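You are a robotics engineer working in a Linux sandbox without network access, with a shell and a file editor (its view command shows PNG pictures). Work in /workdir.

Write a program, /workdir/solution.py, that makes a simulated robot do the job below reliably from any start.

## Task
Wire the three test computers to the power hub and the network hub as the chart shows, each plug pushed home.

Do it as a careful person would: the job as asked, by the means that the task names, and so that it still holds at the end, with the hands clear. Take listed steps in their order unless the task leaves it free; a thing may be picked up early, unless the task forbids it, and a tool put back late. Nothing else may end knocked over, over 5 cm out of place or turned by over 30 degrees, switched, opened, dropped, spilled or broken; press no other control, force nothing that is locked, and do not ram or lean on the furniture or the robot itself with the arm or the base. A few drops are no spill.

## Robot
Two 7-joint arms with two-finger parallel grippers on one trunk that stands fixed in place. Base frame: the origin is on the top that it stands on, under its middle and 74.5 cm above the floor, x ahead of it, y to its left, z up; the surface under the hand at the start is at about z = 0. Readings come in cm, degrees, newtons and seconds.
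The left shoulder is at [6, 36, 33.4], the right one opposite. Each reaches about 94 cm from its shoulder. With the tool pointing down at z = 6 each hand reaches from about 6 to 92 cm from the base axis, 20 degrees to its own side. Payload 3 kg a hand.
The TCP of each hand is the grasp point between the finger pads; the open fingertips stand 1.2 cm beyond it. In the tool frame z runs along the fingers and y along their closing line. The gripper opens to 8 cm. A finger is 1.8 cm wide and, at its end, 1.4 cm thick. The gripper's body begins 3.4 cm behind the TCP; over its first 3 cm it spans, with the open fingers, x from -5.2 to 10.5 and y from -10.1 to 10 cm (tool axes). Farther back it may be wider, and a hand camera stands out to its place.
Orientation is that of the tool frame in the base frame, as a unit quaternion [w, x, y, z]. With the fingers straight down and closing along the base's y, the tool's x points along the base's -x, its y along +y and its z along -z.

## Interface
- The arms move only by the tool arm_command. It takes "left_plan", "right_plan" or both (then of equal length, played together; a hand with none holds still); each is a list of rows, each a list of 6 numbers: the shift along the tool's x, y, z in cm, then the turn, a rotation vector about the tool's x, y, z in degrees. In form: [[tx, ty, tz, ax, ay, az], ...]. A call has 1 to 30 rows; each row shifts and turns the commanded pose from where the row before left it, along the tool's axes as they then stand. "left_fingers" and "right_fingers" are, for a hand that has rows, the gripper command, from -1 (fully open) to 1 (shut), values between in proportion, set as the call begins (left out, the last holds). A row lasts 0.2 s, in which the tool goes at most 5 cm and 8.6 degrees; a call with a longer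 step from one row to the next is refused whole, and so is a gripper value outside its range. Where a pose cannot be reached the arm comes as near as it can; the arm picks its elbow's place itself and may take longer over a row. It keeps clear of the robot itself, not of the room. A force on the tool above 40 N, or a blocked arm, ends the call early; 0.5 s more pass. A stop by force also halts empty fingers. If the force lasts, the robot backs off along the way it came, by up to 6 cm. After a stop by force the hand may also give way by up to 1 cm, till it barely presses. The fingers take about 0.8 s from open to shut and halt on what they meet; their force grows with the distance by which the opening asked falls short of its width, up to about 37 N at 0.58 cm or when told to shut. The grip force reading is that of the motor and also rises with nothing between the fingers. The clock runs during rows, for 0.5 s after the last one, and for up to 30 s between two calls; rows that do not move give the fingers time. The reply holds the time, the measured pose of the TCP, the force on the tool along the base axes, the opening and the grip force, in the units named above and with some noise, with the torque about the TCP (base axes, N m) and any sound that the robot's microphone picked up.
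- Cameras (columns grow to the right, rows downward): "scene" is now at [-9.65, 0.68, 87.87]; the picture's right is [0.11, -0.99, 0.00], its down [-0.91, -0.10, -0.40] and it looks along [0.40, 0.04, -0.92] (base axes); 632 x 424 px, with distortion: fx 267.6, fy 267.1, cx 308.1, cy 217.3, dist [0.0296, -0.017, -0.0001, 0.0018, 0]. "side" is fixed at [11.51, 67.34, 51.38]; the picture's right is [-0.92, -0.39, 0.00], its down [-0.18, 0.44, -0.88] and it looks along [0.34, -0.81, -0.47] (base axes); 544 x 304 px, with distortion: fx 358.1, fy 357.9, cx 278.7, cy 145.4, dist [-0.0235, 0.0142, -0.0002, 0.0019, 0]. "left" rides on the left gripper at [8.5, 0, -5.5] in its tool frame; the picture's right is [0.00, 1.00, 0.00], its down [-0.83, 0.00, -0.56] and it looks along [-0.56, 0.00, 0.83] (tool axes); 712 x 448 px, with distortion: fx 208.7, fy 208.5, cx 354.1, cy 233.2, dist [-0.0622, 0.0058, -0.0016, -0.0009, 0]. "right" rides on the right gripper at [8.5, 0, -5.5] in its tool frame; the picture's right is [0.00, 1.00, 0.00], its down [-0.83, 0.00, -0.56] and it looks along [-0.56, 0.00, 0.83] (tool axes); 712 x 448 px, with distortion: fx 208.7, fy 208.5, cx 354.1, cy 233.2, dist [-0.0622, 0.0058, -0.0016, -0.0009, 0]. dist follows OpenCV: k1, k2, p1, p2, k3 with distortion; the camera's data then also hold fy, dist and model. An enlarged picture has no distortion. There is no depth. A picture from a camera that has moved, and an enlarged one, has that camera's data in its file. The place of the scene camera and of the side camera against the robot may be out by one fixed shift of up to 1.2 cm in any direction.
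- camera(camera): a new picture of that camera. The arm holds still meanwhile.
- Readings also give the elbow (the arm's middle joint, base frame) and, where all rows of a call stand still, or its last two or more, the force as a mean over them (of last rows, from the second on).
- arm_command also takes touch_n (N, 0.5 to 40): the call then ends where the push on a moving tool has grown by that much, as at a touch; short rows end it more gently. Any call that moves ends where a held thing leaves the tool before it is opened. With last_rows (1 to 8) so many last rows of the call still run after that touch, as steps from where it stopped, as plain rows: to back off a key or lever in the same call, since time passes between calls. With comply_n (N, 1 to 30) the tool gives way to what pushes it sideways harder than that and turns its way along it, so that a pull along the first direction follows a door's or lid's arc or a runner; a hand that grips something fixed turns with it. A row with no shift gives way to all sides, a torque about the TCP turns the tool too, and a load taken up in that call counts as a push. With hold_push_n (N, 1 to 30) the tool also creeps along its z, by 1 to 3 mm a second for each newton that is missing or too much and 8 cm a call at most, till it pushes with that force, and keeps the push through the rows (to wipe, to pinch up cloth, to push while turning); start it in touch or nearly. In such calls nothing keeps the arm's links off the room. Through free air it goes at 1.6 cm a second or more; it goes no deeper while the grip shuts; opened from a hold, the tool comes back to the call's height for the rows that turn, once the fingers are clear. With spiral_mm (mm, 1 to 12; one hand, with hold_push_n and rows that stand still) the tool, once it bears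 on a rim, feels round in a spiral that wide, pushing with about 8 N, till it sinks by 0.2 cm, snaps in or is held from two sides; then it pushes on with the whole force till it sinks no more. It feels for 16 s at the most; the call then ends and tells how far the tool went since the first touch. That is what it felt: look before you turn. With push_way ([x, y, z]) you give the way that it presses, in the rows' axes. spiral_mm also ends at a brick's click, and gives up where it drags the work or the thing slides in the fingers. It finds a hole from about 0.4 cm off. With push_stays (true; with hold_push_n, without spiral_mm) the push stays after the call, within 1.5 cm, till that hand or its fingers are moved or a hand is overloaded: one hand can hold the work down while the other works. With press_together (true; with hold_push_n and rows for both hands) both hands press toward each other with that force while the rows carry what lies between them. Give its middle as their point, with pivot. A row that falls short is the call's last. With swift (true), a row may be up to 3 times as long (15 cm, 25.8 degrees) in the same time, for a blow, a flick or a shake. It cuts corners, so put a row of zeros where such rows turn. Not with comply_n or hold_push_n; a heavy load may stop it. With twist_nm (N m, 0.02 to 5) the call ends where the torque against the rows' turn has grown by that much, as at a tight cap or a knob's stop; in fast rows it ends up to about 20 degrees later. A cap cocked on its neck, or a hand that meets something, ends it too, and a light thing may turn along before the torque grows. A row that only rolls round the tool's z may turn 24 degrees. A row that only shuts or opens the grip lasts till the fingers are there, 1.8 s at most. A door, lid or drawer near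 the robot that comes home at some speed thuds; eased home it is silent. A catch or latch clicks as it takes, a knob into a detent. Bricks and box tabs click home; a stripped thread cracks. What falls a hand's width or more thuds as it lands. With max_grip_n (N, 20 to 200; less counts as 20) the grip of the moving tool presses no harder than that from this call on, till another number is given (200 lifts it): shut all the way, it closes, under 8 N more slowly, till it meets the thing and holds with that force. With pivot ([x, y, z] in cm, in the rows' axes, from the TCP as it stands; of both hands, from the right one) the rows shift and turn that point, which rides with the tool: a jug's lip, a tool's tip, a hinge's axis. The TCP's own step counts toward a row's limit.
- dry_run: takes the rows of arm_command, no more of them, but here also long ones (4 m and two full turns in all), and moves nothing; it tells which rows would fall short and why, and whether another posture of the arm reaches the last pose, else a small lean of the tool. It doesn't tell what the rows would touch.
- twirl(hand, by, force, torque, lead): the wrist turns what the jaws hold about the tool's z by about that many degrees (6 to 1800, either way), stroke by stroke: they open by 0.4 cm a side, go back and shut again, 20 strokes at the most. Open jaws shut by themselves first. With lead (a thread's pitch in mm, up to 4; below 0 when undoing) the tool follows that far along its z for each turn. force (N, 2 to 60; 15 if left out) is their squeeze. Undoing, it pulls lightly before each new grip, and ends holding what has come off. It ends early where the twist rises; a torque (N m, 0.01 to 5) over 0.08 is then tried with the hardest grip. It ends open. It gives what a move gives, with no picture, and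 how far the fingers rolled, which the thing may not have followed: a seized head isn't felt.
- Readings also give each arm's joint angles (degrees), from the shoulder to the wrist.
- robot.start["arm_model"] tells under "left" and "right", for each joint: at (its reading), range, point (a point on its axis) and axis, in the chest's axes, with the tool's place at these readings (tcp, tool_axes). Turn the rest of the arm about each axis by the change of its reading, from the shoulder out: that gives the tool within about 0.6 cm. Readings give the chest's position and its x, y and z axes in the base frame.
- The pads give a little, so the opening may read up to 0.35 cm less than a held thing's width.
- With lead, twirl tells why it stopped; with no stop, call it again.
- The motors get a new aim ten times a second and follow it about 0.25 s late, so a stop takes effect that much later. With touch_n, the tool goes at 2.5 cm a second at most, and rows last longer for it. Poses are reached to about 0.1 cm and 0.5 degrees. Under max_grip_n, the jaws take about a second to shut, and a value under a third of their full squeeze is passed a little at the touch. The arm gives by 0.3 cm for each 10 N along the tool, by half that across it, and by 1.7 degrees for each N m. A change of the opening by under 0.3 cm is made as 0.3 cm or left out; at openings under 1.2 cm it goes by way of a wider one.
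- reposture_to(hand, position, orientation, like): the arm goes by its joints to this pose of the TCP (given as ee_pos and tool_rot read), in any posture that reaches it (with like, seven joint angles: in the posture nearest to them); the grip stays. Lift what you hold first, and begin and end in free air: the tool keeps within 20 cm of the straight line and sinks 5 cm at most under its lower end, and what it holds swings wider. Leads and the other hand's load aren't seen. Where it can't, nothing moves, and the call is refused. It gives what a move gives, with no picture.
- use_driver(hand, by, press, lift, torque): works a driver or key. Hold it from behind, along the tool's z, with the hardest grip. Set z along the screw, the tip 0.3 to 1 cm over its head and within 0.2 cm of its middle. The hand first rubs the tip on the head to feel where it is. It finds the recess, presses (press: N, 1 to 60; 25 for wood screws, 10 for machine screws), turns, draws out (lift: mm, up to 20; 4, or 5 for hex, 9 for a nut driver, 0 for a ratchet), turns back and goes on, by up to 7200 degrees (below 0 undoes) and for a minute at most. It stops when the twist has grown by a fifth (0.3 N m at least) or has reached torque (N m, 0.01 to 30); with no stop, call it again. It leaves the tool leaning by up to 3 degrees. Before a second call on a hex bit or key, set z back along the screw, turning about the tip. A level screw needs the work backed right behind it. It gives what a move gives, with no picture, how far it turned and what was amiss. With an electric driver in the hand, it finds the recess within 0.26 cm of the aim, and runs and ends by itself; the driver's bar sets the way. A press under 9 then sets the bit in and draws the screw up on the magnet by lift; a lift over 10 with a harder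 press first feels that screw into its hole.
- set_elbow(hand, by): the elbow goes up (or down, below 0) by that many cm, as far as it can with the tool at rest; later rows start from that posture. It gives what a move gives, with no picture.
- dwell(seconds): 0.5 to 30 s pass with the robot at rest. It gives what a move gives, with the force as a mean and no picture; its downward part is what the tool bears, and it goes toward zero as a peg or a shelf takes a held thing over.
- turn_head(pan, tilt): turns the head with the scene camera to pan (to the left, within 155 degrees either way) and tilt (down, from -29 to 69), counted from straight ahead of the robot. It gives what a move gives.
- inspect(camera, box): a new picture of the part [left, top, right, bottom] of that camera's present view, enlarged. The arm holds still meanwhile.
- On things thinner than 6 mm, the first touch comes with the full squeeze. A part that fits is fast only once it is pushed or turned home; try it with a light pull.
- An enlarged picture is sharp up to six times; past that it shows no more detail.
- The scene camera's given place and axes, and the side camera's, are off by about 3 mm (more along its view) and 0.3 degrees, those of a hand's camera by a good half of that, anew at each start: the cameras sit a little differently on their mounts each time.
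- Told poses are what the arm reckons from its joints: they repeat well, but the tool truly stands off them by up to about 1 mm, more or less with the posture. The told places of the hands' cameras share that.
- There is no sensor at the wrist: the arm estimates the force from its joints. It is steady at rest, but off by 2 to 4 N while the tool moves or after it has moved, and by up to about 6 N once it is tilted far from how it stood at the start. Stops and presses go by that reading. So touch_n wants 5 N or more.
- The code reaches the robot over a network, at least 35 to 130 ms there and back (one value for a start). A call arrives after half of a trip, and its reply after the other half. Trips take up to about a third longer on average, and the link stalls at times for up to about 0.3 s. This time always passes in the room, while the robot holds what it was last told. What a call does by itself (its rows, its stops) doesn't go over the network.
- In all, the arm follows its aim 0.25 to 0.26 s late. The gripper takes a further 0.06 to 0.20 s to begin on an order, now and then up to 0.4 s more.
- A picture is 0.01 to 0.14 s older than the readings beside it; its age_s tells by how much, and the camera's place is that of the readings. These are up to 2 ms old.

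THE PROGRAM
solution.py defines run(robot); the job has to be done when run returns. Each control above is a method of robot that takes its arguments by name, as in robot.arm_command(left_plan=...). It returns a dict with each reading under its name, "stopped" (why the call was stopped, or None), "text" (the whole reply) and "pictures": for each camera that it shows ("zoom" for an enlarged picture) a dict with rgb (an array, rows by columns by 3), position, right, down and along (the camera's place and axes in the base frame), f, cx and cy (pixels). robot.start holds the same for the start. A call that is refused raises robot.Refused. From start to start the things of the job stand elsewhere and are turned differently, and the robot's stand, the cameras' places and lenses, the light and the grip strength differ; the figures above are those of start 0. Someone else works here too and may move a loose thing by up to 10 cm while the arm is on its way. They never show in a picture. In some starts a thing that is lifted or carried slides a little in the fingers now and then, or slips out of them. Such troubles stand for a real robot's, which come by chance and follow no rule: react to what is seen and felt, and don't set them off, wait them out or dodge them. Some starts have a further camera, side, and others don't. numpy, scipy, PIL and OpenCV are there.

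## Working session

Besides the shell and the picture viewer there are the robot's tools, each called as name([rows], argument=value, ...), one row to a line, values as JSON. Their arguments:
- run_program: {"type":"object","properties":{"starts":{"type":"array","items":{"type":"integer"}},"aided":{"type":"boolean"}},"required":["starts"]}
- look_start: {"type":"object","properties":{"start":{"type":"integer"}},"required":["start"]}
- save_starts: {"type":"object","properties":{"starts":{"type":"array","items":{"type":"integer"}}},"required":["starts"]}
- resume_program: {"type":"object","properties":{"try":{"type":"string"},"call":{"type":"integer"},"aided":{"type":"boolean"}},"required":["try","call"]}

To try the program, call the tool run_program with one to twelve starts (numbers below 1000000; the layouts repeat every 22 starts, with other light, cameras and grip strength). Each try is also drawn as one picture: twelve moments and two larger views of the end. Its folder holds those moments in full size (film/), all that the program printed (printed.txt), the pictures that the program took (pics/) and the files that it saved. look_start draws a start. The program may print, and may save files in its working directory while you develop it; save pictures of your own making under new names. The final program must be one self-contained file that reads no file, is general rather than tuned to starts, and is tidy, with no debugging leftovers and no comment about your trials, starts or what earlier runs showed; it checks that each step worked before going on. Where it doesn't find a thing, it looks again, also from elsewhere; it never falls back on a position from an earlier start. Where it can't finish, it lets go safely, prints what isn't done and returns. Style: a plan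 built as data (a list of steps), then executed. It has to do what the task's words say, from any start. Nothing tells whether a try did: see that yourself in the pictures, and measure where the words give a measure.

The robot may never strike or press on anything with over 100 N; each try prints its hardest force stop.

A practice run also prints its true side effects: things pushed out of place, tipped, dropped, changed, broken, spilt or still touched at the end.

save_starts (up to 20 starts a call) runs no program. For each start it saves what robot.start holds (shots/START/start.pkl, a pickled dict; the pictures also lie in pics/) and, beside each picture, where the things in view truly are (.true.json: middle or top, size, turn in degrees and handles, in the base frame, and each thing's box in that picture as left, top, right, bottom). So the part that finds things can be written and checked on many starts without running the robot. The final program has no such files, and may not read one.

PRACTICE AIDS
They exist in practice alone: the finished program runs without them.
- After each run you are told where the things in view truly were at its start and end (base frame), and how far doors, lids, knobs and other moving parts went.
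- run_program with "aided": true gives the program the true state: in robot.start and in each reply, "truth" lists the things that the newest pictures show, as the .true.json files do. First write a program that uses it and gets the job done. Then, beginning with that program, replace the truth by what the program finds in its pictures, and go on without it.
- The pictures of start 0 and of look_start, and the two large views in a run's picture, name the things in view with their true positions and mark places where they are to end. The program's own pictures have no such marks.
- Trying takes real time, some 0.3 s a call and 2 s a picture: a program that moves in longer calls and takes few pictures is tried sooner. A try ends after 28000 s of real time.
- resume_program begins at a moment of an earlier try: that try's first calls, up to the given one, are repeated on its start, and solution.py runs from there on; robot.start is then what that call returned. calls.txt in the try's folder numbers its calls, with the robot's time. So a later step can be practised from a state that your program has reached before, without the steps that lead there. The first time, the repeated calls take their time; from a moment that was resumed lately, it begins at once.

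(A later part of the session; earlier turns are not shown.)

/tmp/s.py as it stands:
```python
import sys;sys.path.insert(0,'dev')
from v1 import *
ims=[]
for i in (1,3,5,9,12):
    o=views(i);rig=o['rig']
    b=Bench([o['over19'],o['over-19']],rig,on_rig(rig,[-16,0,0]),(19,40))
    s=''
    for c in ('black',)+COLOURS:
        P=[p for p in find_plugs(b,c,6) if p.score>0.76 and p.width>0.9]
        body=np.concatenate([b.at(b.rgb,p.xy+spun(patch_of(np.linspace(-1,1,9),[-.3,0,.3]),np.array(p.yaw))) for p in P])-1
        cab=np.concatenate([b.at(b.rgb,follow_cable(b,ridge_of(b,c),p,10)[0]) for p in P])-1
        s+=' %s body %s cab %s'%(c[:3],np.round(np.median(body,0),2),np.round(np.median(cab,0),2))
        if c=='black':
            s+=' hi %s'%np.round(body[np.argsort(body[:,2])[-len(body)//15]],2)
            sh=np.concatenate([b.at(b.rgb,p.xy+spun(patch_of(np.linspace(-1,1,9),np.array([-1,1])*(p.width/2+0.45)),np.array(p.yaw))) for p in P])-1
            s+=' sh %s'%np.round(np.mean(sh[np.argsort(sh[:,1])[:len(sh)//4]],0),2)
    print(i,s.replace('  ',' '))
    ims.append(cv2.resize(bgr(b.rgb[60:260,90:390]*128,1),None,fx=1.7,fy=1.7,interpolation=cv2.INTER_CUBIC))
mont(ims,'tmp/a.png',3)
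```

```bash
cd /workdir; cat tmp/t26.py; cat dev/s.py dev/q.py dev/b.py dev/f.py; ls runs | tail -30
```

```text
import sys;sys.path.insert(0,'/workdir/dev')
from f import *
run='044_start113';b=bench(run,58);j=job_for(run,b.rig);h=j.hands[0]
print(b.rig)
# replay the poses of the last two picks by the model
def show_(q,name):
    tcp,ax,pts,_=h.arm.frames(q);print(name,np.round(q),'elbow',np.round(pts[3],1))
show_(h.joints,'lookout')
p=Plug('black',np.array([30.5,18.6]),55.,1,1.6);cp=j.close_pose(h,p);print(cp)
g=Pose(np.array([30.1,18.3,1.5]),47.,20.,0.)
home=Pose(np.array([38.72,14.61,5.35]),0.,20.,0.)
q=h.joints;last=h.aim
room=j.room_for(h)
for nm,ps in (('close',[cp]),('above',[g.at(8.4)]),('grasp',[g]),('up',[g.at(7.4)]),('home',[home.moved([-3,0,2]),home]),('rise',[home.at(9.4)]),('retreat',room.retreat(home.at(9.4))),('look',[j.lookout(h)])):
    c=h.arm.follow(q,[last,*ps]);q=c[-1];last=ps[-1];show_(q,nm);print('     min elbow y',min(h.arm.frames(x)[2][3][1] for x in c))
import sys,re,glob
for pat in sys.argv[1:]:
  for d in sorted(glob.glob(f'/workdir/runs/{pat}*')):
    L=open(d+'/log.txt').read().split('\n');print('==',d.split('/')[-1],open(d+'/printed.txt').read().strip()[-200:].replace('\n',' '))
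    n={'in':0,'sweep':0,'roll':0,'spiral':0};look='';t='';stops=[];sp=0
    for l in L:
        s=re.sub(r'\s+',' ',l.strip()).replace('[ ','[').replace(' ]',']')
        if 'chosen' in s: look=s.split('chosen ')[1];stops=[];sp=0
        if 'touch [' in s: stops.append(s.split('touch ')[1].split()[-1].rstrip(']'))
        if 'pick_up' in s: n['sweep']+=' in[' in look;n['roll']+=not re.search(' r-?0 ',look)
        if 'spiral#' in s: n['spiral']+=1;sp+=1;continue
        if 'push_in' in s and 'True' in s:
            n['in']+=1
            if sp: print(' ',s.split()[0],'spirals',sp,'|',look)
        if 'connect' in s: t=s.split('-> ')[1]
        if re.search('pick_up -> False|put_down|push_in.*False|unroll',s): print(' ',s[:70],*stops[-1:],'|',look)
        elif re.search(r'pop|snag|blocked|limit|connect.*False|press_home|elbow|jump|regrip|squared|seat.*False|tip_over|ABORT|None\)|thud|error|choose_end -> None|calibrate.*False|left the',s) and 'plan_wiring' not in s: print(' ',s[:170])
    print('  ',n,t)
import sys,re;sys.path.insert(0,'/workdir/dev')
from b import *
# montage of the surveys of a run: q.py run first count [every]
run=sys.argv[1];first=int(sys.argv[2]);count=int(sys.argv[3])
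L=open(f'/workdir/runs/{run}/log.txt').read().split('\n')
S=[];cur=None
for l in L:
    m=re.search(r'#(\d+) loose_leads B(\d+)',l)
    if m and (not S or S[-1][0]!=int(m[2])): S.append([int(m[2]),'#'+m[1],None])
    m=re.search(r'chosen <(\w+) \w+ \[\s*([-\d.]+)\s+([-\d.]+)\s*\] y(\S+).*G\(.* b(\S+)',l)
    if m and S: S[-1][2]=(float(m[2]),float(m[3]));S[-1][1]+=' b'+m[5]
    for k,t in (('pick_up -> False',' miss'),('put_down',' put'),('pop',' POP')):
        if k in l and S and 'seats' not in l: S[-1][1]+=t
    m=re.search(r'push_in (.*) -> (\w)',l)
    if m: S[-1][1]+=' '+m[1].replace('NETWORK','N').replace('POWER','P')+('' if m[2]=='T' else ' FAIL')
ims=[]
for n,t,xy in S[first:first+count]:
    b=bench(run,n);rgb=b.rgb.copy()
    im=np.clip(rgb*np.array([95,125,150]),0,255).astype(np.uint8)[...,::-1].copy();im[~b.seen]=30
    if xy: cv2.circle(im,tuple(b.pixels(np.array(xy)).astype(int)),26,(0,255,0),1,cv2.LINE_AA)
    im=cv2.resize(im[25:335,90:770],None,fx=.68,fy=.68,interpolation=cv2.INTER_AREA)
    cv2.putText(im,f'B{n} {t}',(4,im.shape[0]-6),0,0.45,(255,255,255),1,cv2.LINE_AA);ims.append(im)
mont(ims,'/workdir/tmp/a.png',3);print(len(S))
import sys;sys.path.insert(0,'/workdir/dev')
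from v1 import *
def bench(run,n):
    vs,rig,middle,half,step,truth=pickle.load(open(f'/workdir/runs/{run}/b{n:02d}.pkl','rb'))
    V=[]
    for e in vs:
        v=View.__new__(View);v.__dict__.update(e);v.rgb=cv2.imdecode(e['rgb'],1).astype(np.float32);V.append(v)
    b=Bench(V,rig,middle,half,step);b.views=V;b.truth=truth;return b
def tag(im,s):
    cv2.putText(im,str(s),(5,18),0,0.6,(0,255,255),2);return im
if __name__=='__main__':
    run=sys.argv[1];ims=[]
    for a in sys.argv[2:]:
        n=int(a.rstrip('m'));b=bench(run,n)
        if a.endswith('m'): ims.append(tag(show(b),a))
        else:
            for v in b.views: ims.append(tag(cv2.rotate(bgr(v),cv2.ROTATE_180),a))
    mont(ims,'/workdir/tmp/a.png',2)
import sys,re,time;sys.path.insert(0,'/workdir/dev')
from b import *
class FR:
    def __init__(s,i): s.start=pickle.load(open(f'/workdir/shots/{i%22}/start.pkl','rb'))
def job_for(run,rig,seated=()):
    j=Job(FR(int(run.split('start')[1])));j.seated={SOCKETS[n]:c for n,c in seated}
    S=SOCKETS;j.wires=[Wire(c,(S[a],S[b])) for c,a,b in (('black','POWER 1','red 5 V'),('black','POWER 2','yellow 5 V'),('black','POWER 3','blue 5 V'),('red','red NET','NETWORK 1'),('yellow','yellow NET','NETWORK 2'),('blue','blue NET','NETWORK 3'))]
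    for h in j.hands:
        h.rig=rig;p=j.lookout(h);q=h.arm.follow(h.joints,[h.aim,p,p,p])[-1]
        q=np.array(h.arm.upright(p,q));q=h.arm.follow(q,[p]*8)[-1];h.joints=q;h.aim=p
    j.hand=j.hands[1];return j
def G(x):
    if not x: return None
    p=grasp_pose(x);return 'G(%s y%.0f p%.0f r%.0f o%.1f b%.1f%s%s c%.1f)'%(np.round(p.place,1),*p[1:],x.opening,x.hold.behind,' back' if x.backward else '',' direct' if x.direct else '',x.cost)+(' in' if x.entry else '')+(' leave' if x.leave else '')
034_start150
035_start106
036_start106
036_start128
037_start128
038_start128
039_start128
040_start172
041_start194
042_start103
042_start108
042_start109
042_start111
042_start115
042_start122
042_start216
042_start99
043_start108
044_start110
044_start112
044_start113
044_start114
044_start116
044_start117
044_start118
044_start119
044_start120
044_start123
044_start130
044_start133
```

```bash
cd /workdir; python dev/s.py 044_start113 044_start114 044_start133; python tmp/t26.py; sed -n 388,398p runs/044_start113/calls.txt | cut -c1-300
```

```text
== 044_start113 All six leads are in as the chart shows.
  regrip 35 [0.22 -0.91 4.] [-0.35 0.09 0.68]
  regrip 55 [0.5 -1.27 20.] [0.61 -0.43 -4.24]
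  regrip 56 [1.11 -1.7 15.76] [0. -0.2 1.07]
  regrip 57 [1.11 -1.9 16.83] [-0.07 0.11 11.57]
  #365 push_in POWER 1 -> False | <black flat [32.8 20.1] y52 s0.95 w1.60> G([32.4 19.8 1.8] y52 p20 r-5 o2.4 b0.0 direct c0.8) POWER 1 right
  #371 put_down P([29.9 18.6 1.6] y40 p27 r0) 7.40 -> 2.08 | <black flat [32.8 20.1] y52 s0.95 w1.60> G([32.4 19.8 1.8] y52 p20 r-5 o2.4 b0.0 direct c0.8) POWER 1 right
  stop#394 the arm was blocked (forearm on something outside); the comm [32.38 -5.6 34.48]
  elbow (12.49 -44.30 64.30)
  #410 pick_up -> False (0.19) 18.53 | <yellow patch [31.9 -32.4] y16 s0.96 w1.50> G([25.5 -34.1 1.6] y10 p-22 r0 o2.0 b6.8 c6.2) yellow NET left
  #427 put_down P([25.5 -25.8 1.5] y20 p-10 r0) 4.00 -> | <yellow patch [31.9 -32.5] y17 s0.95 w1.50> G([26.8 -33.9 1.5] y14 p-10 r0 o1.3 b5.3 c6.0) yellow NET left
  #439 pick_up -> False (0.19) 18.37 | <yellow patch [31.9 -32.5] y17 s0.95 w1.50> G([26.8 -33.9 1.5] y14 p-10 r0 o1.3 b5.3 c6.0) yellow NET left
  jump#453 False 0.48 [74. 13. 8. 108. -9. 67. -39.] [72. 13. 9. 111. -7. 61. -40.] P([16.8 -21.6 28.] y-125 p-10 r0)
   {'in': 12, 'sweep': 4, 'roll': 8, 'spiral': 2} True t=1012 cpu=106
== 044_start114 All six leads are in as the chart shows.
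  regrip 13 [0.22 -0.97 4.] [-0.04 -0.23 -0.31]
  regrip 33 [0.22 -0.96 4.] [0. -0.33 -10.99]
  #251 pick_up -> False () 7.01 | <black flat [36.4 14.2] y-19 s0.85 w1.69> G([35.5 14.5 1.4] y-19 p4 r-0 o2.5 b0.7 direct c1.1) in[0.2 0.6] leave yellow 5 V right
  #264 pick_up -> False (0.07) 18.61 | <black flat [36.4 14.2] y-19 s0.85 w1.69> G([35.5 14.5 1.4] y-19 p4 r-0 o2.5 b0.7 direct c1.1) in[0.2 0.6] leave yellow 5 V right
  #277 pick_up -> False (0.07) 18.61 | <black flat [36.4 14.2] y-19 s0.85 w1.69> G([35.5 14.5 1.4] y-19 p4 r-0 o2.5 b0.7 direct c1.1) in[0.2 0.6] leave yellow 5 V right
  #288 pick_up -> False () 18.57 1.95 | <black flat [36.4 14.2] y-19 s0.85 w1.69> G([35.5 14.5 1.4] y-19 p4 r-0 o2.5 b0.7 direct c1.1) in[0.2 0.6] leave yellow 5 V right
  regrip 45 [0.5 -1.14 20.] [0.08 -0.2 -6.31]
  #350 spirals 1 | <red patch [34.4 -21.] y-3 s1.00 w1.45> G([34.1 -21. 1.4] y-3 p4 r-0 o2.3 b0.0 direct c0.1) red NET left
  #389 put_down P([30.2 -32.5 1.4] y40 p4 r0) 4.00 -> | <yellow patch [38.3 -36.3] y12 s1.00 w1.44> G([31.5 -37.7 1.4] y4 p4 r0 o2.0 b6.8 c5.2) yellow NET left
  regrip 68 [0.08 -0.74 -4.] [-0.26 -0.15 -3.49]
  #474 push_in yellow NET -> False 5.24 | <yellow patch [27.4 -23.4] y56 s1.00 w1.45> G([27.4 -23.5 1.4] y46 p-4 r0 o2.6 b0.0 direct c0.3) yellow NET left
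  #481 put_down P([37.3 -14.1 1.4] y20 p6 r0) 7.40 -> 5.24 | <yellow patch [27.4 -23.4] y56 s1.00 w1.45> G([27.4 -23.5 1.4] y46 p-4 r0 o2.6 b0.0 direct c0.3) yellow NET left
  #522 pick_up -> False () 18.61 2.18 | <yellow patch [37.4 -12.8] y42 s1.00 w1.65> G([36.5 -13.4 1.5] y32 p12 r0 o2.8 b0.7 direct c0.8) in[0. -0.] yellow NET left
  regrip 80 [0.22 -1.04 4.] [-0.04 0.21 8.75]
  #549 spirals 1 | <yellow patch [37.2 -12.4] y50 s1.00 w1.50> G([37. -12.5 1.6] y40 p4 r-5 o2.7 b0.0 direct c0.9) in[-0.6 0.7] yellow NET left
   {'in': 12, 'sweep': 8, 'roll': 6, 'spiral': 6} True t=1025 cpu=98
== 044_start133 All six leads are in as the chart shows.
  jump#35 False 2.04 [58. 25. 26. 93. -18. 73. -33.] [53. 22. 28. 104. -12. 56. -36.] P([19.2 -26.6 28.] y-122 p-10 r0)
  #128 put_down P([26.9 4. 1.4] y-0 p4 r0) 4.00 -> 1.66 | <black flat [34.7 12.1] y49 s0.96 w1.60> G([27.7 5.8 1.4] y48 p4 r0 o2.0 b9.3 c6.5) in[-0.9 0.8] POWER 1 right
  heard#129 pop, thud [36.75 -13. 36.42]
  seat 17 red 5 V False
  #137 press_home red 5 V -> None
  regrip 21 [0.22 -0.92 4.] [-0.04 -0.23 -0.64]
  #211 spirals 1 | <blue patch [34.2 -17.2] y-19 s1.00 w1.45> G([33.8 -17.1 1.5] y-19 p12 r-0 o2.3 b0.0 direct c0.2) NETWORK 3 left
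  regrip 33 [1.05 -1.06 12.] [0.33 -0.11 -0.43]
  #250 pick_up -> False (0.07) 18.65 | <blue patch [37.2 -12.7] y46 s1.00 w1.55> G([36.5 -13.5 1.5] y46 p12 r0 o2.4 b0.7 direct c1.1) in[0.4 -0.4] leave blue NET left
  regrip 41 [0.08 -0.97 -4.] [-0.11 -0.17 -4.81]
  #292 pick_up -> False () 6.85 | <black round [42.8 -8.6] y77 s0.97 w1.20> G([39.5 -16.5 1.5] y24 p20 r0 o2.8 b8.3 c8.2) blue 5 V left
  #309 put_down P([31.7 -9.3 1.5] y-40 p20 r0) 4.00 -> 4.14 | <black round [42.8 -8.6] y77 s0.96 w1.25> G([39.5 -16.6 1.5] y26 p20 r0 o2.8 b8.3 c8.5) blue 5 V left
  #312 choose_end -> None
  #315 choose_end -> None
  snag#325 5
  #336 pick_up -> False () 7.07 10.05 | <black round [42.8 -8.6] y77 s0.96 w1.25> G([39.5 -16.6 1.5] y26 p20 r0 o2.8 b8.3 c8.5) blue 5 V left
  heard#346 pop [33.57 -15.02 3.9]
  seat 55 POWER 3 False
  seat 57 blue NET False
  #362 press_home blue NET -> None
  #368 press_home POWER 3 -> None
  #393 choose_end -> None
  #400 pick_up -> False () 6.95 | <black flat [40.1 0.] y40 s0.77 w1.48> G([37.1 -4.5 1.5] y40 p12 r0 o3.4 b5.3 c7.2) leave POWER 3 left
  #403 choose_end -> None
  #403 connect POWER 3-blue 5 V -> False t=737 cpu=90
  seat 70 blue NET False
  #418 press_home blue NET -> None
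  squared (1.73) -13.00
  #653 put_down P([31.8 -4.9 1.4] y-248 p6 r0) 7.40 -> 1.83 | <black flat [37.8 0.3] y112 s0.87 w1.48> G([37.9 -0.5 1.8] y-248 p-4 r-10 o2.1 b0.7 direct c2.6) in[-0.2 0.6] POWER 3 left
  #670 pick_up -> False () 18.56 2.18 | <black flat [31.5 -4.4] y147 s0.87 w1.70> G([32.3 -4.9 1.4] y-213 p4 r0 o2.5 b0.7 direct c2.3) in[1.1 1.8] leave POWER 3 left
  regrip 117 [0.22 -1.14 4.] [0.39 -0.02 2.96]
  regrip 119 [0.6 -1.16 6.96] [-0.15 0.21 6.14]
  #722 spirals 2 | <black flat [29.9 -6.7] y170 s0.76 w1.60> G([30.1 -6.7 1.4] y-190 p4 r0 o2.4 b0.0 direct c0.5) in[-0.3 -0.2] POWER 3 left
   {'in': 14, 'sweep': 8, 'roll': 6, 'spiral': 3} True t=1347 cpu=140
[40.418 -6.993  4.162  0.029]
lookout [ 41. -19.  -2. 132.  15.  86.  36.] elbow [  4.5 -37.8  66. ]
Pose(place=array([35.019, 17.374, 12.423]), yaw=np.float64(0.028609630824682306), pitch=-25, roll=0.0)
close [ 51.  33.   6. 102.  20.  61.  44.] elbow [ 20.6 -16.7  55.3]
     min elbow y -37.754571115609046
above [ 74.  28. -10. 129. -22.   5.  41.] elbow [ 13.5 -15.2  57.4]
     min elbow y -16.667533633344497
grasp [ 77.  39. -13. 125. -23.  -2.  44.] elbow [ 13.8 -11.   52.8]
     min elbow y -15.15525081393048
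up [ 74.  30. -10. 128. -23.   4.  42.] elbow [ 13.6 -14.5  56.8]
     min elbow y -14.543630071900644
home [ 86.  37. -26. 121. -10.  16.  74.] elbow [ 11.6 -11.5  54.2]
     min elbow y -14.533326708214176
rise [ 87.  31. -28. 123. -11.  21.  74.] elbow [ 11.  -13.6  56.6]
     min elbow y -13.589424808629857
retreat [ 93.  15. -34. 127. -17.  32.  75.] elbow [  9.8 -21.   62.1]
     min elbow y -20.984241524310058
look [ 84. -25. -40. 133.   3.  84.  49.] elbow [ 10.5 -44.3  64.7]
     min elbow y -44.30793853004747
388 725.7 s arm_command
389 726.7 s arm_command
390 729.9 s arm_command
391 730.7 s arm_command
392 733.0 s arm_command
393 734.5 s arm_command
394 738.2 s arm_command
395 740.2 s reposture_to
396 740.3 s inspect
397 740.4 s inspect
398 746.1 s reposture_to
```

```bash
cd /workdir; grep -n "#2[4-9][0-9] \|#3[0-2][0-9] " runs/044_start114/log.txt | cut -c1-260; cat dev/harness.py
```

```text
124:      heard#241 snap [43.14  6.34  5.4 ]
125:  #244 push_in POWER 2 -> True
126:  #248 loose_leads B38 black -> ((<black round [37.3 12.1] y38 s0.82 w1.00 pinned> <black flat [45.  8.] y0 s1.00 w0.00 @POWER 2>))
127:  #248 loose_ends -> (E(<black round [37.3 12.1] y38 s0.82 w1.00 pinned> yellow 5 V t0.0 True))
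128:  #248 choose_swing B38 R <black round [37.3 12.1] y38 s0.82 w1.00 pinned> -> G([27.8  8.8  1.4] y224 p4 r-0 o2.0 b17.3 c2.6) leave P([28.1  8.6  1.9] y248 p4 r-0)
129:  #248 choose_swing B38 L <black round [37.3 12.1] y38 s0.82 w1.00 pinned> -> G([27.2  8.1  1.4] y-118 p4 r-0 o2.0 b16.3 c2.4) leave P([27.8  7.6  1.9] y-94 p4 r-0)
130:  #251 still_there B39 -> False
131:  #251 pick_up -> False () 7.01
132:  #255 loose_leads B40 black -> ((<black round [37.3 12.1] y38 s0.80 w1.00 pinned> <black flat [45.  8.] y0 s1.00 w0.00 @POWER 2>))
133:  #255 loose_ends -> (E(<black round [37.3 12.1] y38 s0.80 w1.00 pinned> yellow 5 V t0.0 True))
134:  #255 choose_swing B40 R <black round [37.3 12.1] y38 s0.80 w1.00 pinned> -> G([28.6  9.3  1.4] y207 p4 r-0 o2.0 b18.3 c2.7) leave P([28.6  9.3  1.9] y231 p4 r-0)
135:  #255 choose_swing B40 L <black round [37.3 12.1] y38 s0.80 w1.00 pinned> -> G([27.2  7.9  1.4] y-117 p4 r-0 o2.0 b16.3 c2.5) leave P([27.8  7.5  1.9] y-93 p4 r-0)
136:  #264 pick_up -> False (0.07) 18.61
137:  #268 loose_leads B41 black -> ((<black round [37.2 12.2] y35 s0.87 w0.99 pinned> <black flat [45.  8.] y0 s1.00 w0.00 @POWER 2>))
138:  #268 loose_ends -> (E(<black round [37.2 12.2] y35 s0.87 w0.99 pinned> yellow 5 V t0.0 True))
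139:  #268 choose_swing B41 R <black round [37.2 12.2] y35 s0.87 w0.99 pinned> -> G([28.1  8.3  1.4] y219 p4 r-0 o2.0 b17.3 c2.6) leave P([28.3  8.   1.9] y243 p4 r-0)
140:  #268 choose_swing B41 L <black round [37.2 12.2] y35 s0.87 w0.99 pinned> -> G([27.   6.7  1.4] y-103 p4 r-0 o2.0 b15.3 c2.3) leave P([27.9  6.1  1.9] y-79 p4 r-0)
141:  #277 pick_up -> False (0.07) 18.61
142:  #281 loose_leads B42 black -> ((<black round [37.1 12.4] y35 s0.88 w0.99 pinned> <black flat [45.  8.] y0 s1.00 w0.00 @POWER 2>))
143:  #281 loose_ends -> (E(<black round [37.1 12.4] y35 s0.88 w0.99 pinned> yellow 5 V t0.0 True))
144:  #281 choose_swing B42 R <black round [37.1 12.4] y35 s0.88 w0.99 pinned> -> G([30.   8.7  1.4] y179 p4 r0 o2.0 b19.3 c2.9) leave P([29.9  9.2  1.9] y203 p4 r0)
145:  #281 choose_swing B42 L <black round [37.1 12.4] y35 s0.88 w0.99 pinned> -> G([27.4  7.6  1.4] y-121 p4 r-0 o2.0 b16.3 c2.4) leave P([28.   7.1  1.9] y-97 p4 r-0)
146:      stop#285 touch [30.1   8.79  1.95]
147:  #288 pick_up -> False () 18.57
148:  #292 loose_leads B43 black -> ((<black round [37.2 12.5] y37 s0.91 w0.99 pinned> <black flat [45.  8.] y0 s1.00 w0.00 @POWER 2>))
149:  #292 loose_ends -> (E(<black round [37.2 12.5] y37 s0.91 w0.99 pinned> yellow 5 V t0.0 True))
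150:  #292 choose_grasp B43 R -> G([36.8 12.2  1.5] y29 p20 r0 o2.2 b0.0 direct c0.9) in[-0.1  0.3] leave
151:  #292 choose_grasp B43 L -> G([37.1 12.5  1.6] y37 p-4 r-5 o1.9 b0.0 direct c1.0) in[-0.2  0.2] leave
152:  #294 look_closely -> (B44 <black round [37.3 12.3] y36 s0.96 w1.15>)
153:  #294 choose_grasp B44 R -> G([36.9 12.1  1.5] y28 p20 r0 o2.3 b0.0 direct c0.4)
154:  #294 chosen <black round [37.3 12.3] y36 s0.96 w1.15> G([36.9 12.1  1.5] y28 p20 r0 o2.3 b0.0 direct c0.4) yellow 5 V right
155:  #298 pick_up -> True (1.08) 0.13
157:      heard#307 snap [ 43.7  -10.11   5.51]
158:  #310 push_in yellow 5 V -> True
159:  #310 connect POWER 2-yellow 5 V -> True t=581 cpu=60 
161:  #314 loose_leads B46 red -> ((<red patch [ 34.1 -28.5] y-10 s1.00 w1.47> <red patch [ 33.8 -23.7] y-8 s0.52 w0.38>))
162:  #314 loose_ends -> (E(<red patch [ 33.8 -23.7] y-8 s0.52 w0.38> red NET t1.1 True) E(<red patch [ 34.1 -28.5] y-10 s1.00 w1.47> NETWORK 1 t7.5 False))
163:  #314 choose_swing B46 R <red patch [ 33.8 -23.7] y-8 s0.52 w0.38> -> G([ 29.  -22.9   1.6] y-10 p-22 r-0 o2.0 b5.3 c1.3) leave P([ 28.5 -20.6   2.1] y2 p-22 r-0)
164:  #314 choose_swing B46 L <red patch [ 33.8 -23.7] y-8 s0.52 w0.38> -> G([ 28.6 -22.8   1.4] y-10 p4 r-0 o2.0 b5.3 c0.8) leave P([ 28.  -20.6   1.9] y2 p4 r-0)
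165:  #316 still_there B47 -> True
166:  #319 pick_up -> True (0.27) -0.03
167:  #327 loose_leads B48 red -> ((<red patch [ 34.3 -21. ] y-4 s1.00 w1.36> <red patch [ 34.  -28.5] y-10 s1.00 w1.42>))
168:  #327 loose_ends -> (E(<red patch [ 34.3 -21. ] y-4 s1.00 w1.36> red NET t0.1 False) E(<red patch [ 34.  -28.5] y-10 s1.00 w1.42> NETWORK 1 t0.9 False))
169:  #327 choose_grasp B48 L -> G([ 34.  -20.9   1.4] y-4 p4 r-0 o2.2 b0.0 direct c0.0)


# ---- development harness
import pickle,time as _time
_LOG=open('log.txt','w');_N=[0];_S={'t':0,'truth':None,'n':0,'h':'right','q':{}}
def _f(x):
    if isinstance(x,Plug): return '<%s %s %s y%.0f s%.2f w%.2f%s>'%(x.colour,x.kind,np.round(x.xy,1),x.yaw,x.score,x.width,' @'+x.socket.name if x.socket else ' pinned'*bool(x.pinned))
    if isinstance(x,Grasp): p=grasp_pose(x);return 'G(%s y%.0f p%.0f r%.0f o%.1f b%.1f%s%s c%.1f)'%(np.round(p.place,1),*p[1:],x.opening,x.hold.behind,' back' if x.backward else '',' direct' if x.direct else '',x.cost)+(' in'+str(np.round((x.entry.place-p.place)[:2],1)) if x.entry else '')+(' leave' if x.leave else '')
    if isinstance(x,Pose): return 'P(%s y%.0f p%.0f r%.0f)'%(np.round(x.place,1),*x[1:])
    if isinstance(x,Socket): return x.name
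    if isinstance(x,Hand): return x.name
    if isinstance(x,End): return 'E(%s %s t%.1f %s)'%(_f(x.plug),x.socket.name,x.trouble,_f(x.hooked))
    if isinstance(x,Wire): return x.sockets[0].name+'-'+x.sockets[1].name
    if isinstance(x,Bench): return 'B%02d'%x.n
    if isinstance(x,(tuple,list)): return '('+' '.join(map(_f,x))+')'
    if isinstance(x,np.ndarray): return np.array2string(np.round(x,2),suppress_small=True)
    if isinstance(x,float): return '%.2f'%x
    return str(x)
def log(*a): print(*map(_f,a),file=_LOG,flush=True)
class Spy:
    def __init__(s,r): s.r=r;s.start=r.start;s.Refused=r.Refused;s.n=0
    def __getattr__(s,n):
        def f(**k):
            o=getattr(s.r,n)(**k);s.n+=1;_S['n']=s.n
            h=_S['h']='left' if 'left_plan' in k or 'left' in (k.get('hand'),k.get('camera')) else 'right'
            if 'truth' in o: _S['truth']=o['truth']
            if h+'_wrist_force' not in o: return o
            _S['force']=o[h+'_wrist_force'];_S['torque']=o[h+'_ft_torque'];_S['t']=o['t'];p=np.array(o[h+'_ee_pos'])
            st=o.get('stopped')
            if st and not (o.get('heard')=='snap' and 'as was asked' in st): log('      stop#%d'%s.n,st.split('): ')[-1][:60].replace('the force on the tool changed by as much as was asked; the c','touch'),p)
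            if 'spiral_mm' in k: log('      spiral#%d'%s.n,p)
            if o.get('heard'): log('      heard#%d'%s.n,o['heard'],p)
            if o['right_elbow'][1]<-44: log('      elbow',o['right_elbow'])
            return o
        return f
def _wrap(owner,name,args=lambda a:(),after=lambda a,r:(r,)):
    fn=getattr(owner,name) if owner else globals()[name]
    def g(*a,**k):
        r=fn(*a,**k);log('  #%d'%_S['n'],name,*args(a),'->',*after(a,r));return r
    setattr(owner,name,g) if owner else globals().__setitem__(name,g)
_bi=Bench.__init__
def _keep(views): return [{**v.__dict__,'rgb':cv2.imencode('.png',v.rgb.astype(np.uint8))[1]} for v in views]
def _init(s,views,rig,middle,half,step=0.1):
    _bi(s,views,rig,middle,half,step);_N[0]+=1;s.n=_N[0]
    pickle.dump((_keep(views),rig,middle,half,step,_S['truth']),open('b%02d.pkl'%s.n,'wb'))
Bench.__init__=_init
_wrap(Job,'calibrate',lambda a:a[1:],lambda a,r:(r,a[1].rig,a[1].shift))
_wrap(Job,'plan_wiring')
_ce=Job.choose_end
def _ce2(s,*a):
    r=_ce(s,*a);log('  #%d'%_S['n'],*(('chosen',r[1],r[2],r[0].socket,s.hand) if r else ('choose_end -> None',)))
    if r and _S['truth']:
        T=[t for t in _S['truth'] if 'plug' in t['name'] and np.linalg.norm(np.array(t['centre'][:2])-r[1].xy)<1.2]
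        if T: log('      truth',{k:v for k,v in T[0].items() if k not in('name','box','corners')})
    return r
Job.choose_end=_ce2
_mv=Hand.move
def _mv2(s,*poses,**k):
    q=s.arm.follow(s.joints,[s.aim,*poses])[-1];r=_mv(s,*poses,**k)
    e=np.linalg.norm(s.arm.frames(q)[2][3]-s.arm.frames(s.joints)[2][3])
    if not s.stopped and (e>3 or not r): log('      jump#%d'%_S['n'],r,e,np.round(q),np.round(s.joints),poses[-1])
    return r
Hand.move=_mv2
_sh=sits_home
def sits_home(view,rig,socket):
    r=_sh(view,rig,socket);_N[0]+=1;log('      seat',_N[0],socket,r)
    pickle.dump((_keep([view]),rig,socket.name),open('s%02d.pkl'%_N[0],'wb'));return r
_mg=measure_grip
def measure_grip(views,kind,planned):
    r=_mg(views,kind,planned);_N[0]+=1
    pickle.dump((_keep(views),kind,planned,r),open('g%02d.pkl'%_N[0],'wb'))
    log('      grip' if r is planned else '      regrip',_N[0],planned,None if r is None else r-planned);return r
_pu=Job.pick_up
def _pu2(s,*a):
    k=len(s.seated);_S['idle']=_S.get('idle',0)+1 if k<=_S.get('best',-1) else 0;_S['best']=max(k,_S.get('best',-1))
    if _S['idle']>(9 if k else 10) or _S["t"]>1800: log('ABORT');raise SystemExit
    return _pu(s,*a)
Job.pick_up=_pu2
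_wrap(Job,'tip_over',lambda a:a[1:])
_wd=Job.withdraw
def _wd2(s):
    n=_S['n'];_wd(s)
    if _S['n']-n>4: log('      snag#%d'%n,_S['n']-n)
Job.withdraw=_wd2
_wrap(Job,'press_home',lambda a:a[1:])
_wrap(Job,'check_seats',lambda a:a[1:],lambda a,r:(len(a[0].seated),))
_wrap(Job,'loose_leads',lambda a:a[1:])
_wrap(Job,'look_closely')
_wrap(Job,'loose_ends')
_wrap(None,'choose_grasp',lambda a:(a[0],'L' if a[1].arm.side>0 else 'R'))
_wrap(None,'still_there',lambda a:a[:1])
_sf=Hand.set_fingers
def _sf2(s,o):
    _sf(s,o)
    if o==0: _S['w']=_S.get('w',[])+[s.gripped]
Hand.set_fingers=_sf2
_wrap(Job,'pick_up',after=lambda a,r:(r,_S.pop('w',[]),a[0].hand.tcp[2]-grasp_pose(a[2]).place[2]))
_sq=Job.square_up
def _sq2(s,*a):
    r=_sq(s,*a)
    if 'w' in _S: log('      squared',_S.pop('w'),r.roll)
    return r
Job.square_up=_sq2
_wrap(None,'choose_draw',lambda a:(a[0],'L' if a[1].arm.side>0 else 'R',a[2],a[3]))
_wrap(None,'choose_swing',lambda a:(a[0],'L' if a[1].arm.side>0 else 'R',a[2]),lambda a,r:(r,r and r.leave))
_wrap(None,'choose_fetch',lambda a:(a[0],'L' if a[1].arm.side>0 else 'R',a[2]),lambda a,r:(r,r and r.leave))
_wrap(None,'choose_rake',lambda a:(a[0],'L' if a[1].arm.side>0 else 'R',a[2]),lambda a,r:(r,r and r.leave))
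_wrap(Job,'put_down',lambda a:a[1:],lambda a,r:())
_wrap(Job,'push_in',lambda a:a[1:2])
_wrap(Job,'connect',lambda a:a[1:2],lambda a,r:(r,'t=%.0f cpu=%.0f'%(_S['t'],_time.process_time()),'\n'))
_run=run
def run(robot):
    try: _run(Spy(robot))
    except SystemExit: print('aborted')
```

```bash
cd /workdir; python dev/b.py 044_start114 38 41; sed -n 150,384p dev/parts/50_grasp.py
```

```text
    return np.array([ahead, above, pitch])


def pushing_pose(rig, socket, grip, depth, tilt=0.0):
    """The pose that puts the tip of a held plug so deep into a socket."""
    to_tip = [grip[0] + BODY / 2 + SHAPES[socket.kind].tip, 0.0, grip[1]]
    return Pose(on_rig(rig, [depth, socket.y, 0.0]) - turn(rig[3], tilt) @ to_tip, rig[3], grip[2] + tilt)


def holds_on(plug, kind):
    """The places at which the fingers can take a plug: its body, its relief and the cable behind it."""
    forward, width = heading(plug.yaw)[:2], max(plug.width, SHAPES[kind].width)
    most_skew, most_lift = {"patch": (30.0, 0.45), "flat": (24.0, 0.33), "round": (24.0, 0.2)}[kind]
    holds = [Hold(behind, plug.xy - behind * forward, plug.yaw, width, most_skew, most_lift) for behind in BODY_GRIPS]
    holds.append(Hold(TAIL + 0.2, plug.xy - (TAIL + 0.2) * forward, plug.yaw, 0.7, 30.0, 0.17))
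    return holds + [Hold(TAIL + 0.5 * k, plug.cable[k], yaw_of(plug.cable[k - 2] - plug.cable[k + 2]), CABLE, 36.0, 0.0)
                    for k in (2, 4, 6, 9, 12, *range(14, 35, 2)) if k < len(plug.cable) - 2]


def choose_entry(clutter, room, xy, pose, opening):
    """Where shut fingers come down beside the cables that cross a point, to sweep them aside; None if none do."""
    if clutter.area(clutter.soft, xy, pose.yaw, (-1.4, 1.2), (0.0, opening / 2 + 0.6)) < 0.04:
        return None
    offsets = patch_of(*[np.arange(-4.5, 4.6, 0.3)] * 2)
    shifts = spun(offsets, np.array(pose.yaw))
    costs = (4 * clutter.area(clutter.soft, xy + shifts, pose.yaw, (-1.25, 1.1), (0.0, FINGER + 0.15))
             + 0.15 * np.linalg.norm(offsets, axis=1) + 0.15 * np.maximum(-offsets[:, 0], 0))
    entries = (pose.moved([*shift, SWEEP_LIFT]) for shift in shifts[np.argsort(costs)])
    return next((entry for entry in entries if room.admits(entry, 0.0)), None)


def choose_leave(clutter, room, plug, pose, entry, opening):
    """The low pose to which a plug is drawn back, out from under cables, before it is lifted.

    None if it lies open, or if the fingers would pull along a cable that crosses behind them.
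    """
    leave = pose.moved(0.5 * UP - 3.0 * heading(plug.yaw))
    way = (leave.place - (entry or pose).place)[:2]
    covered = clutter.area(clutter.soft, plug.xy, plug.yaw, (-1.4, 3.0), (0.0, 1.6)) > 0.04
    length = np.linalg.norm(way)
    barred = clutter.area(clutter.soft, leave.place[:2], yaw_of(way), (0.3 - length, 0.9), (0.0, 1.0)) > 0.25
    return leave if covered and not barred and room.admits(leave, opening) else None


def ways_to_take(clutter, room, holds, failures):
    """All grasps on some holds, each with the trouble that it promises in itself."""
    for hold in holds:
        thin = hold.behind > TAIL
        trouble = 2.5 * sum(np.linalg.norm(hold.xy - failure) < 0.9 for failure in failures)
        if thin:
            trouble += 8 * (1 - clutter.bench.at(clutter.own, hold.xy + patch_of(*[[-0.1, 0, 0.1]] * 2)).max())
            trouble += 6 * sum(smoothstep(abs(within([loop], [hold.xy])), 2.2, 1.0) for loop in room.loops)
        for skew, half_turns in itertools.product(np.linspace(-1, 1, 7) * hold.most_skew, (-2, -1, 0, 1, 2)):
            yaw, backward = hold.yaw + skew + 180 * half_turns, half_turns % 2 == 1
            pitches = [pitch for pitch in PITCHES if room.arm.may_reach(finger_pose(hold.xy, yaw, pitch))]
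            for narrow, play in enumerate((1.6, 0.9) if thin else (0.85, 0.55)) if pitches else ():
                opening = hold.width / np.cos(np.radians(skew)) + 1.8 * abs(np.tan(np.radians(skew))) + play
                cost = (trouble + (skew / 24) ** 2 + 0.6 * narrow + 1.5 * backward
                        + (1 + 2 * thin) * clutter.hindrance(hold.xy, yaw, opening))
                for pitch, roll in itertools.product(pitches, ROLLS):
                    if roll_lift(roll, opening) <= hold.most_lift:
                        yield Grasp(float(cost + 3 * roll_lift(roll, opening)), hold, yaw, pitch,
                                    -roll * np.sign(wrap(yaw - room.rig[3])), opening, backward)


def first_workable(clutter, room, grasps, leave_from, onward):
    """The cheapest grasp that hand and arm can carry out, with how it is entered and left.

    leave_from(pose, entry, opening) gives the low pose to go to first, if any; onward(grasp) lists the later poses.
    """
    barred = set()
    for grasp in sorted(grasps, key=lambda grasp: grasp.cost):
        pose, sort = grasp_pose(grasp), (grasp.hold.behind // 3, grasp.yaw // 15, grasp.pitch, grasp.direct)
        if sort not in barred and room.clears(pose, grasp.opening):
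            entry = choose_entry(clutter, room, grasp.hold.xy, pose, grasp.opening)
            leave = leave_from(pose, entry, grasp.opening)
            last = leave or pose
            path = [pose.at(TRAVEL_Z + 1), entry or pose, pose, last, last.at(TRAVEL_Z), *onward(grasp)]
            if room.clears(last, grasp.opening) and room.passes(*path):
                return grasp._replace(entry=entry, leave=leave)
            barred.add(sort)
    return None


def choose_grasp(bench, room, plug, socket, failures, droop):
    """The best way to take a plug: by its body, ready for its socket, or else anywhere that lets it be moved.

    droop is how far its nose is expected to point down.
    """
    clutter, shape, grasps = Clutter(bench, plug), SHAPES[socket.kind], []
    grips = {(behind, pitch): planned_grip(socket.kind, pitch + droop, behind)
             for behind, pitch in itertools.product(BODY_GRIPS, PITCHES)}
    ready = {key for key, grip in grips.items()
             if room.admits(pushing_pose(room.rig, socket, grip, shape.tip), shape.width)}
    holds = [hold for hold in holds_on(plug, socket.kind) if hold.behind < 11]
    to_other_leg = {hold.behind: np.linalg.norm(plug.partner.half[:25] - hold.xy, axis=1).min() for hold in holds}
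    for grasp in ways_to_take(clutter, room, holds, failures):
        behind = grasp.hold.behind
        direct = (behind, grasp.pitch) in ready and not grasp.backward
        cost = grasp.cost + 0.02 * abs(grasp.pitch + droop - 4) + (0.6 * behind if direct else 3.5 + 0.25 * behind)
        cost += 5 * (behind > TAIL) * smoothstep(to_other_leg[behind], 1.4, 0.8)
        grasps.append(grasp._replace(cost=cost, direct=direct))

    def onward(grasp):
        if not grasp.direct:
            return []
        before, home = (pushing_pose(room.rig, socket, grips[grasp.hold.behind, grasp.pitch], depth)
                        for depth in (-LOOK_GAP, 1.5))
        return [before.at(TRAVEL_Z), before, home]

    return first_workable(clutter, room, grasps, functools.partial(choose_leave, clutter, room, plug), onward)


def choose_drag(bench, room, plug, costs, motion, failures):
    """The best way to take the cable behind a plug and move it along the bench.

    costs(hold) tells how ill a hold suits, and motion(pose) where the hand is to go from a pose.
    """
    clutter = Clutter(bench, plug)
    holds = [hold for hold in holds_on(plug, plug.kind) if hold.behind > TAIL + 1 and costs(hold) < 4]
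    grasps = [grasp._replace(cost=grasp.cost + 0.02 * abs(grasp.pitch - 4) + costs(grasp.hold))
              for grasp in ways_to_take(clutter, room, holds, failures)]
    return first_workable(clutter, room, [grasp for grasp in grasps if grasp.cost < 6],
                          lambda pose, *_: motion(pose).moved(0.5 * UP), lambda _: [])


def choose_draw(bench, room, plug, shift, failures):
    """How to take a lead, best at its fold, and draw it along."""
    return choose_drag(bench, room, plug, lambda hold: min(0.5 * abs(hold.behind - TAIL - CABLE_LENGTH / 2), 1.5),
                       lambda pose: pose.moved(shift), failures)


def way_back(bench, lead):
    """The shift that takes a lead well clear of the rig; None if it lies far enough or would run into others."""
    depth = min(depth_of(bench.rig, plug.xy) for plug in lead)
    if depth > NEAREST:
        return None
    clutter, inward, options = Clutter(bench, *lead), 0.6 * across_of(bench.rig, middle_of(lead)), []
    for angle in np.arange(-45.0, 46.0, 7.5):
        shift = (depth - ROOMY) / np.cos(np.radians(angle)) * heading(bench.rig[3] + angle)
        met = sum(clutter.area(3 * clutter.rigid + clutter.soft, plug.xy + np.outer([0.3, 0.65, 1.0], shift[:2]),
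                               plug.yaw, (-2.3, 2.5), (0.0, 1.8)).max() for plug in lead)
        options.append((met + 0.012 * abs(angle - inward), shift))
    cost, shift = min(options, key=lambda option: option[0])
    return shift if cost < 1.2 or depth < 3.0 else None


def choose_fetch(bench, room, plug, failures):
    """How to take the cable of a plug and pull it into the open, without straining its other end."""
    shift = 7.0 * unit(unit(at_height(plug.cable[16] - plug.xy, 0.0)) - heading(bench.rig[3]))

    def costs(hold):
        strain = np.linalg.norm(hold.xy + shift[:2] - plug.partner.tail) + hold.behind - CABLE_LENGTH + 2
        return 0.2 * abs(hold.behind - 8) + 2 * max(strain, 0.0)

    return choose_drag(bench, room, plug, costs, lambda pose: pose.moved(shift), failures)


def choose_rake(bench, room, plug, failures):
    """How shut fingers can draw back a cable that runs along the rig, too near to it to be taken."""
    clutter, forward, line, grasps = Clutter(bench, plug), heading(bench.rig[3]), plug.half, []
    for k, skew, aside in itertools.product(range(25), (0.0, 20.0, -20.0), (0.0, 0.7, -0.7)):
        yaw = bench.rig[3] + skew
        slant = abs(unit(line[k + 2] - line[k]) @ heading(yaw)[:2])
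        hold = Hold(k / 2, line[k] + turn(yaw)[:2, :2] @ [1.5 + 0.4 * (k < 5) + 2 * slant, aside], yaw, 0.0, 0.0, 0.0)
        cost = (0.1 * abs(k - 6) + 3 * slant + 0.02 * abs(skew) + abs(aside) + clutter.hindrance(hold.xy, yaw, 0.0)
                + 2.5 * sum(np.linalg.norm(hold.xy - failure) < 0.9 for failure in failures))
        if slant < 0.75 and depth_of(bench.rig, line[k]) < ROOMY:
            grasps += [Grasp(float(cost + 0.02 * abs(pitch - 4)), hold, yaw, pitch, 0.0, 0.0, False)
                       for pitch in PITCHES if room.arm.may_reach(finger_pose(hold.xy, yaw, pitch))]
    return first_workable(clutter, room, grasps, lambda pose, *_: pose.moved(-6.0 * forward), lambda _: [])


def choose_swing(bench, room, plug, side, failures):
    """How to take a lead behind the hung wires and get one plug out from under them: back, and to a side."""
    clutter, fold, options = Clutter(bench, plug), plug.cable[32], []
    front = np.array([plug.xy, plug.xy + BODY * heading(plug.yaw)[:2], *plug.cable[:13:3]])

    def swung(points, angle, back):
        return fold + spun(points - fold + back * unit(plug.cable[14] - plug.xy), np.array(angle))

    def costs(hold):
        return 0.15 * hold.behind + max(within(room.loops, [hold.xy]) + 2.5, 0.0)

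    def motion(pose):
        place = swung(pose.place[None, :2], *best)[0]
        return pose._replace(place=at_height(place, pose.place[2]), yaw=pose.yaw + best[0])

    for angle, back in itertools.product(np.arange(-60.0, 61.0, 6.0), (0.0, 2.0, 4.0, 6.0, 8.0)):
        moved, yaw = swung(front, angle, back), plug.yaw + angle
        options.append((0.03 * abs(angle) - 0.01 * side * angle + 0.15 * back
                        + np.interp(within(room.loops, moved), [-3.0, -1.8, 8.0], [0.0, 0.5, 12.0])
                        + 0.5 * max(9 - depth_of(bench.rig, moved[0]), 0.0)
                        + 0.02 * max(abs(wrap(yaw - bench.rig[3])) - 65, 0)
                        + clutter.area(2 * clutter.rigid + 0.5 * clutter.soft, moved[0], yaw, (-2.5, 3.0), (0.0, 3.0)),
                        angle, back))
    best = min(options)[1:]
    return choose_drag(bench, room, plug, costs, motion, failures) if any(best) else None


def choose_rest(bench, room, plug, grasp, socket, side, pitches, failures):
    """The pose at which to let go so that a plug lies free, turned toward the rig, on that side of its other end.

    The stiff cable should be drawn out on the way, since it rises in an arch when it is pushed together. The hand
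    should stay within the loops of the hung cables that lie over it, or it drags them along. Where only one arm
    reaches the socket, the plug must not lie too near that arm's shoulder.
    """
    rig, clutter, held, behind = bench.rig, Clutter(bench, plug), room.pose, grasp.hold.behind
    facing = held.yaw + 180 * grasp.backward
    over = [loop for loop in room.loops if within([loop], [held.place[:2]]) > -1.5]
    spots = patch_of(np.arange(-20.0, -4.9, 1.0), np.arange(-30.0, 29.1, 1.0))
    xy = rig[:2] + spots @ turn(rig[3])[:2, :2].T
    gap, options = side * (spots[:, 1] - across_of(rig, plug.partner.xy)), []
    goal = on_rig(rig, [0.0, socket.y, 0.0])[:2]
    near, far = sorted(room.arm.shoulder[:2] * [[1, 1], [1, -1]], key=lambda shoulder: np.linalg.norm(goal - shoulder))
    cramped = np.maximum(29 - np.linalg.norm(xy - near, axis=1), 0) * (np.linalg.norm(goal - far) > 78)
    for outward in (0.0, 20.0, 40.0, side * wrap(facing - rig[3])):
        yaw = rig[3] + side * outward
        holds = xy - behind * heading(yaw)[:2]
        span, shift = np.linalg.norm(holds - plug.partner.tail, axis=1), holds - held.place[:2]
        pushed = (10 * (heading(yaw) - heading(facing))[:2] - shift) @ heading(facing)[:2]
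        costs = (2.5 * clutter.area(clutter.rigid, xy, yaw, (-2.5, 3.5), (0.0, 3.6))
                 + 0.6 * clutter.area(clutter.soft, xy, yaw, (-2.0, 3.0), (0.0, 2.8))
                 + clutter.area(clutter.rigid + 0.3 * clutter.soft, xy, yaw, (-2.0 - max(behind, 3), -2.0), (0.0, 2.2))
                 + 0.15 * np.linalg.norm(shift, axis=1) + 0.35 * np.maximum(pushed, 0)
                 + np.interp(spots[:, 0], [-20, -10, -7, -5], [1.2, 0.0, 2.0, 7.0]) + 1.5 * cramped
                 + 0.02 * np.abs(outward - np.clip(2.5 * (gap - 4), 0, 35)) + 0.03 * max(abs(outward) - 45, 0)
                 + 0.5 * np.maximum(4 - gap, 0) + 0.1 * np.maximum(16 - span, 0) + 2 * np.maximum(span + behind - 26, 0)
                 + sum(3.0 * (np.linalg.norm(xy - place, axis=1) < 2.5) for place in failures)
                 + sum(np.array([max(1 - within([loop], [hold]), 0.0) for hold in holds]) for loop in over))
        options += [(cost + 0.5 * rank, hold, held.yaw + wrap(yaw - facing), pitch)
                    for cost, hold in zip(costs, holds) for rank, pitch in enumerate(pitches)]
    rests = (finger_pose(*option[1:]) for option in sorted(options, key=lambda option: option[0]))
    rests = itertools.islice((rest for rest in rests if room.admits(rest, 2.5)), 300)
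    return next((rest for rest in rests if room.passes(rest.at(4.0), rest)), None)
```

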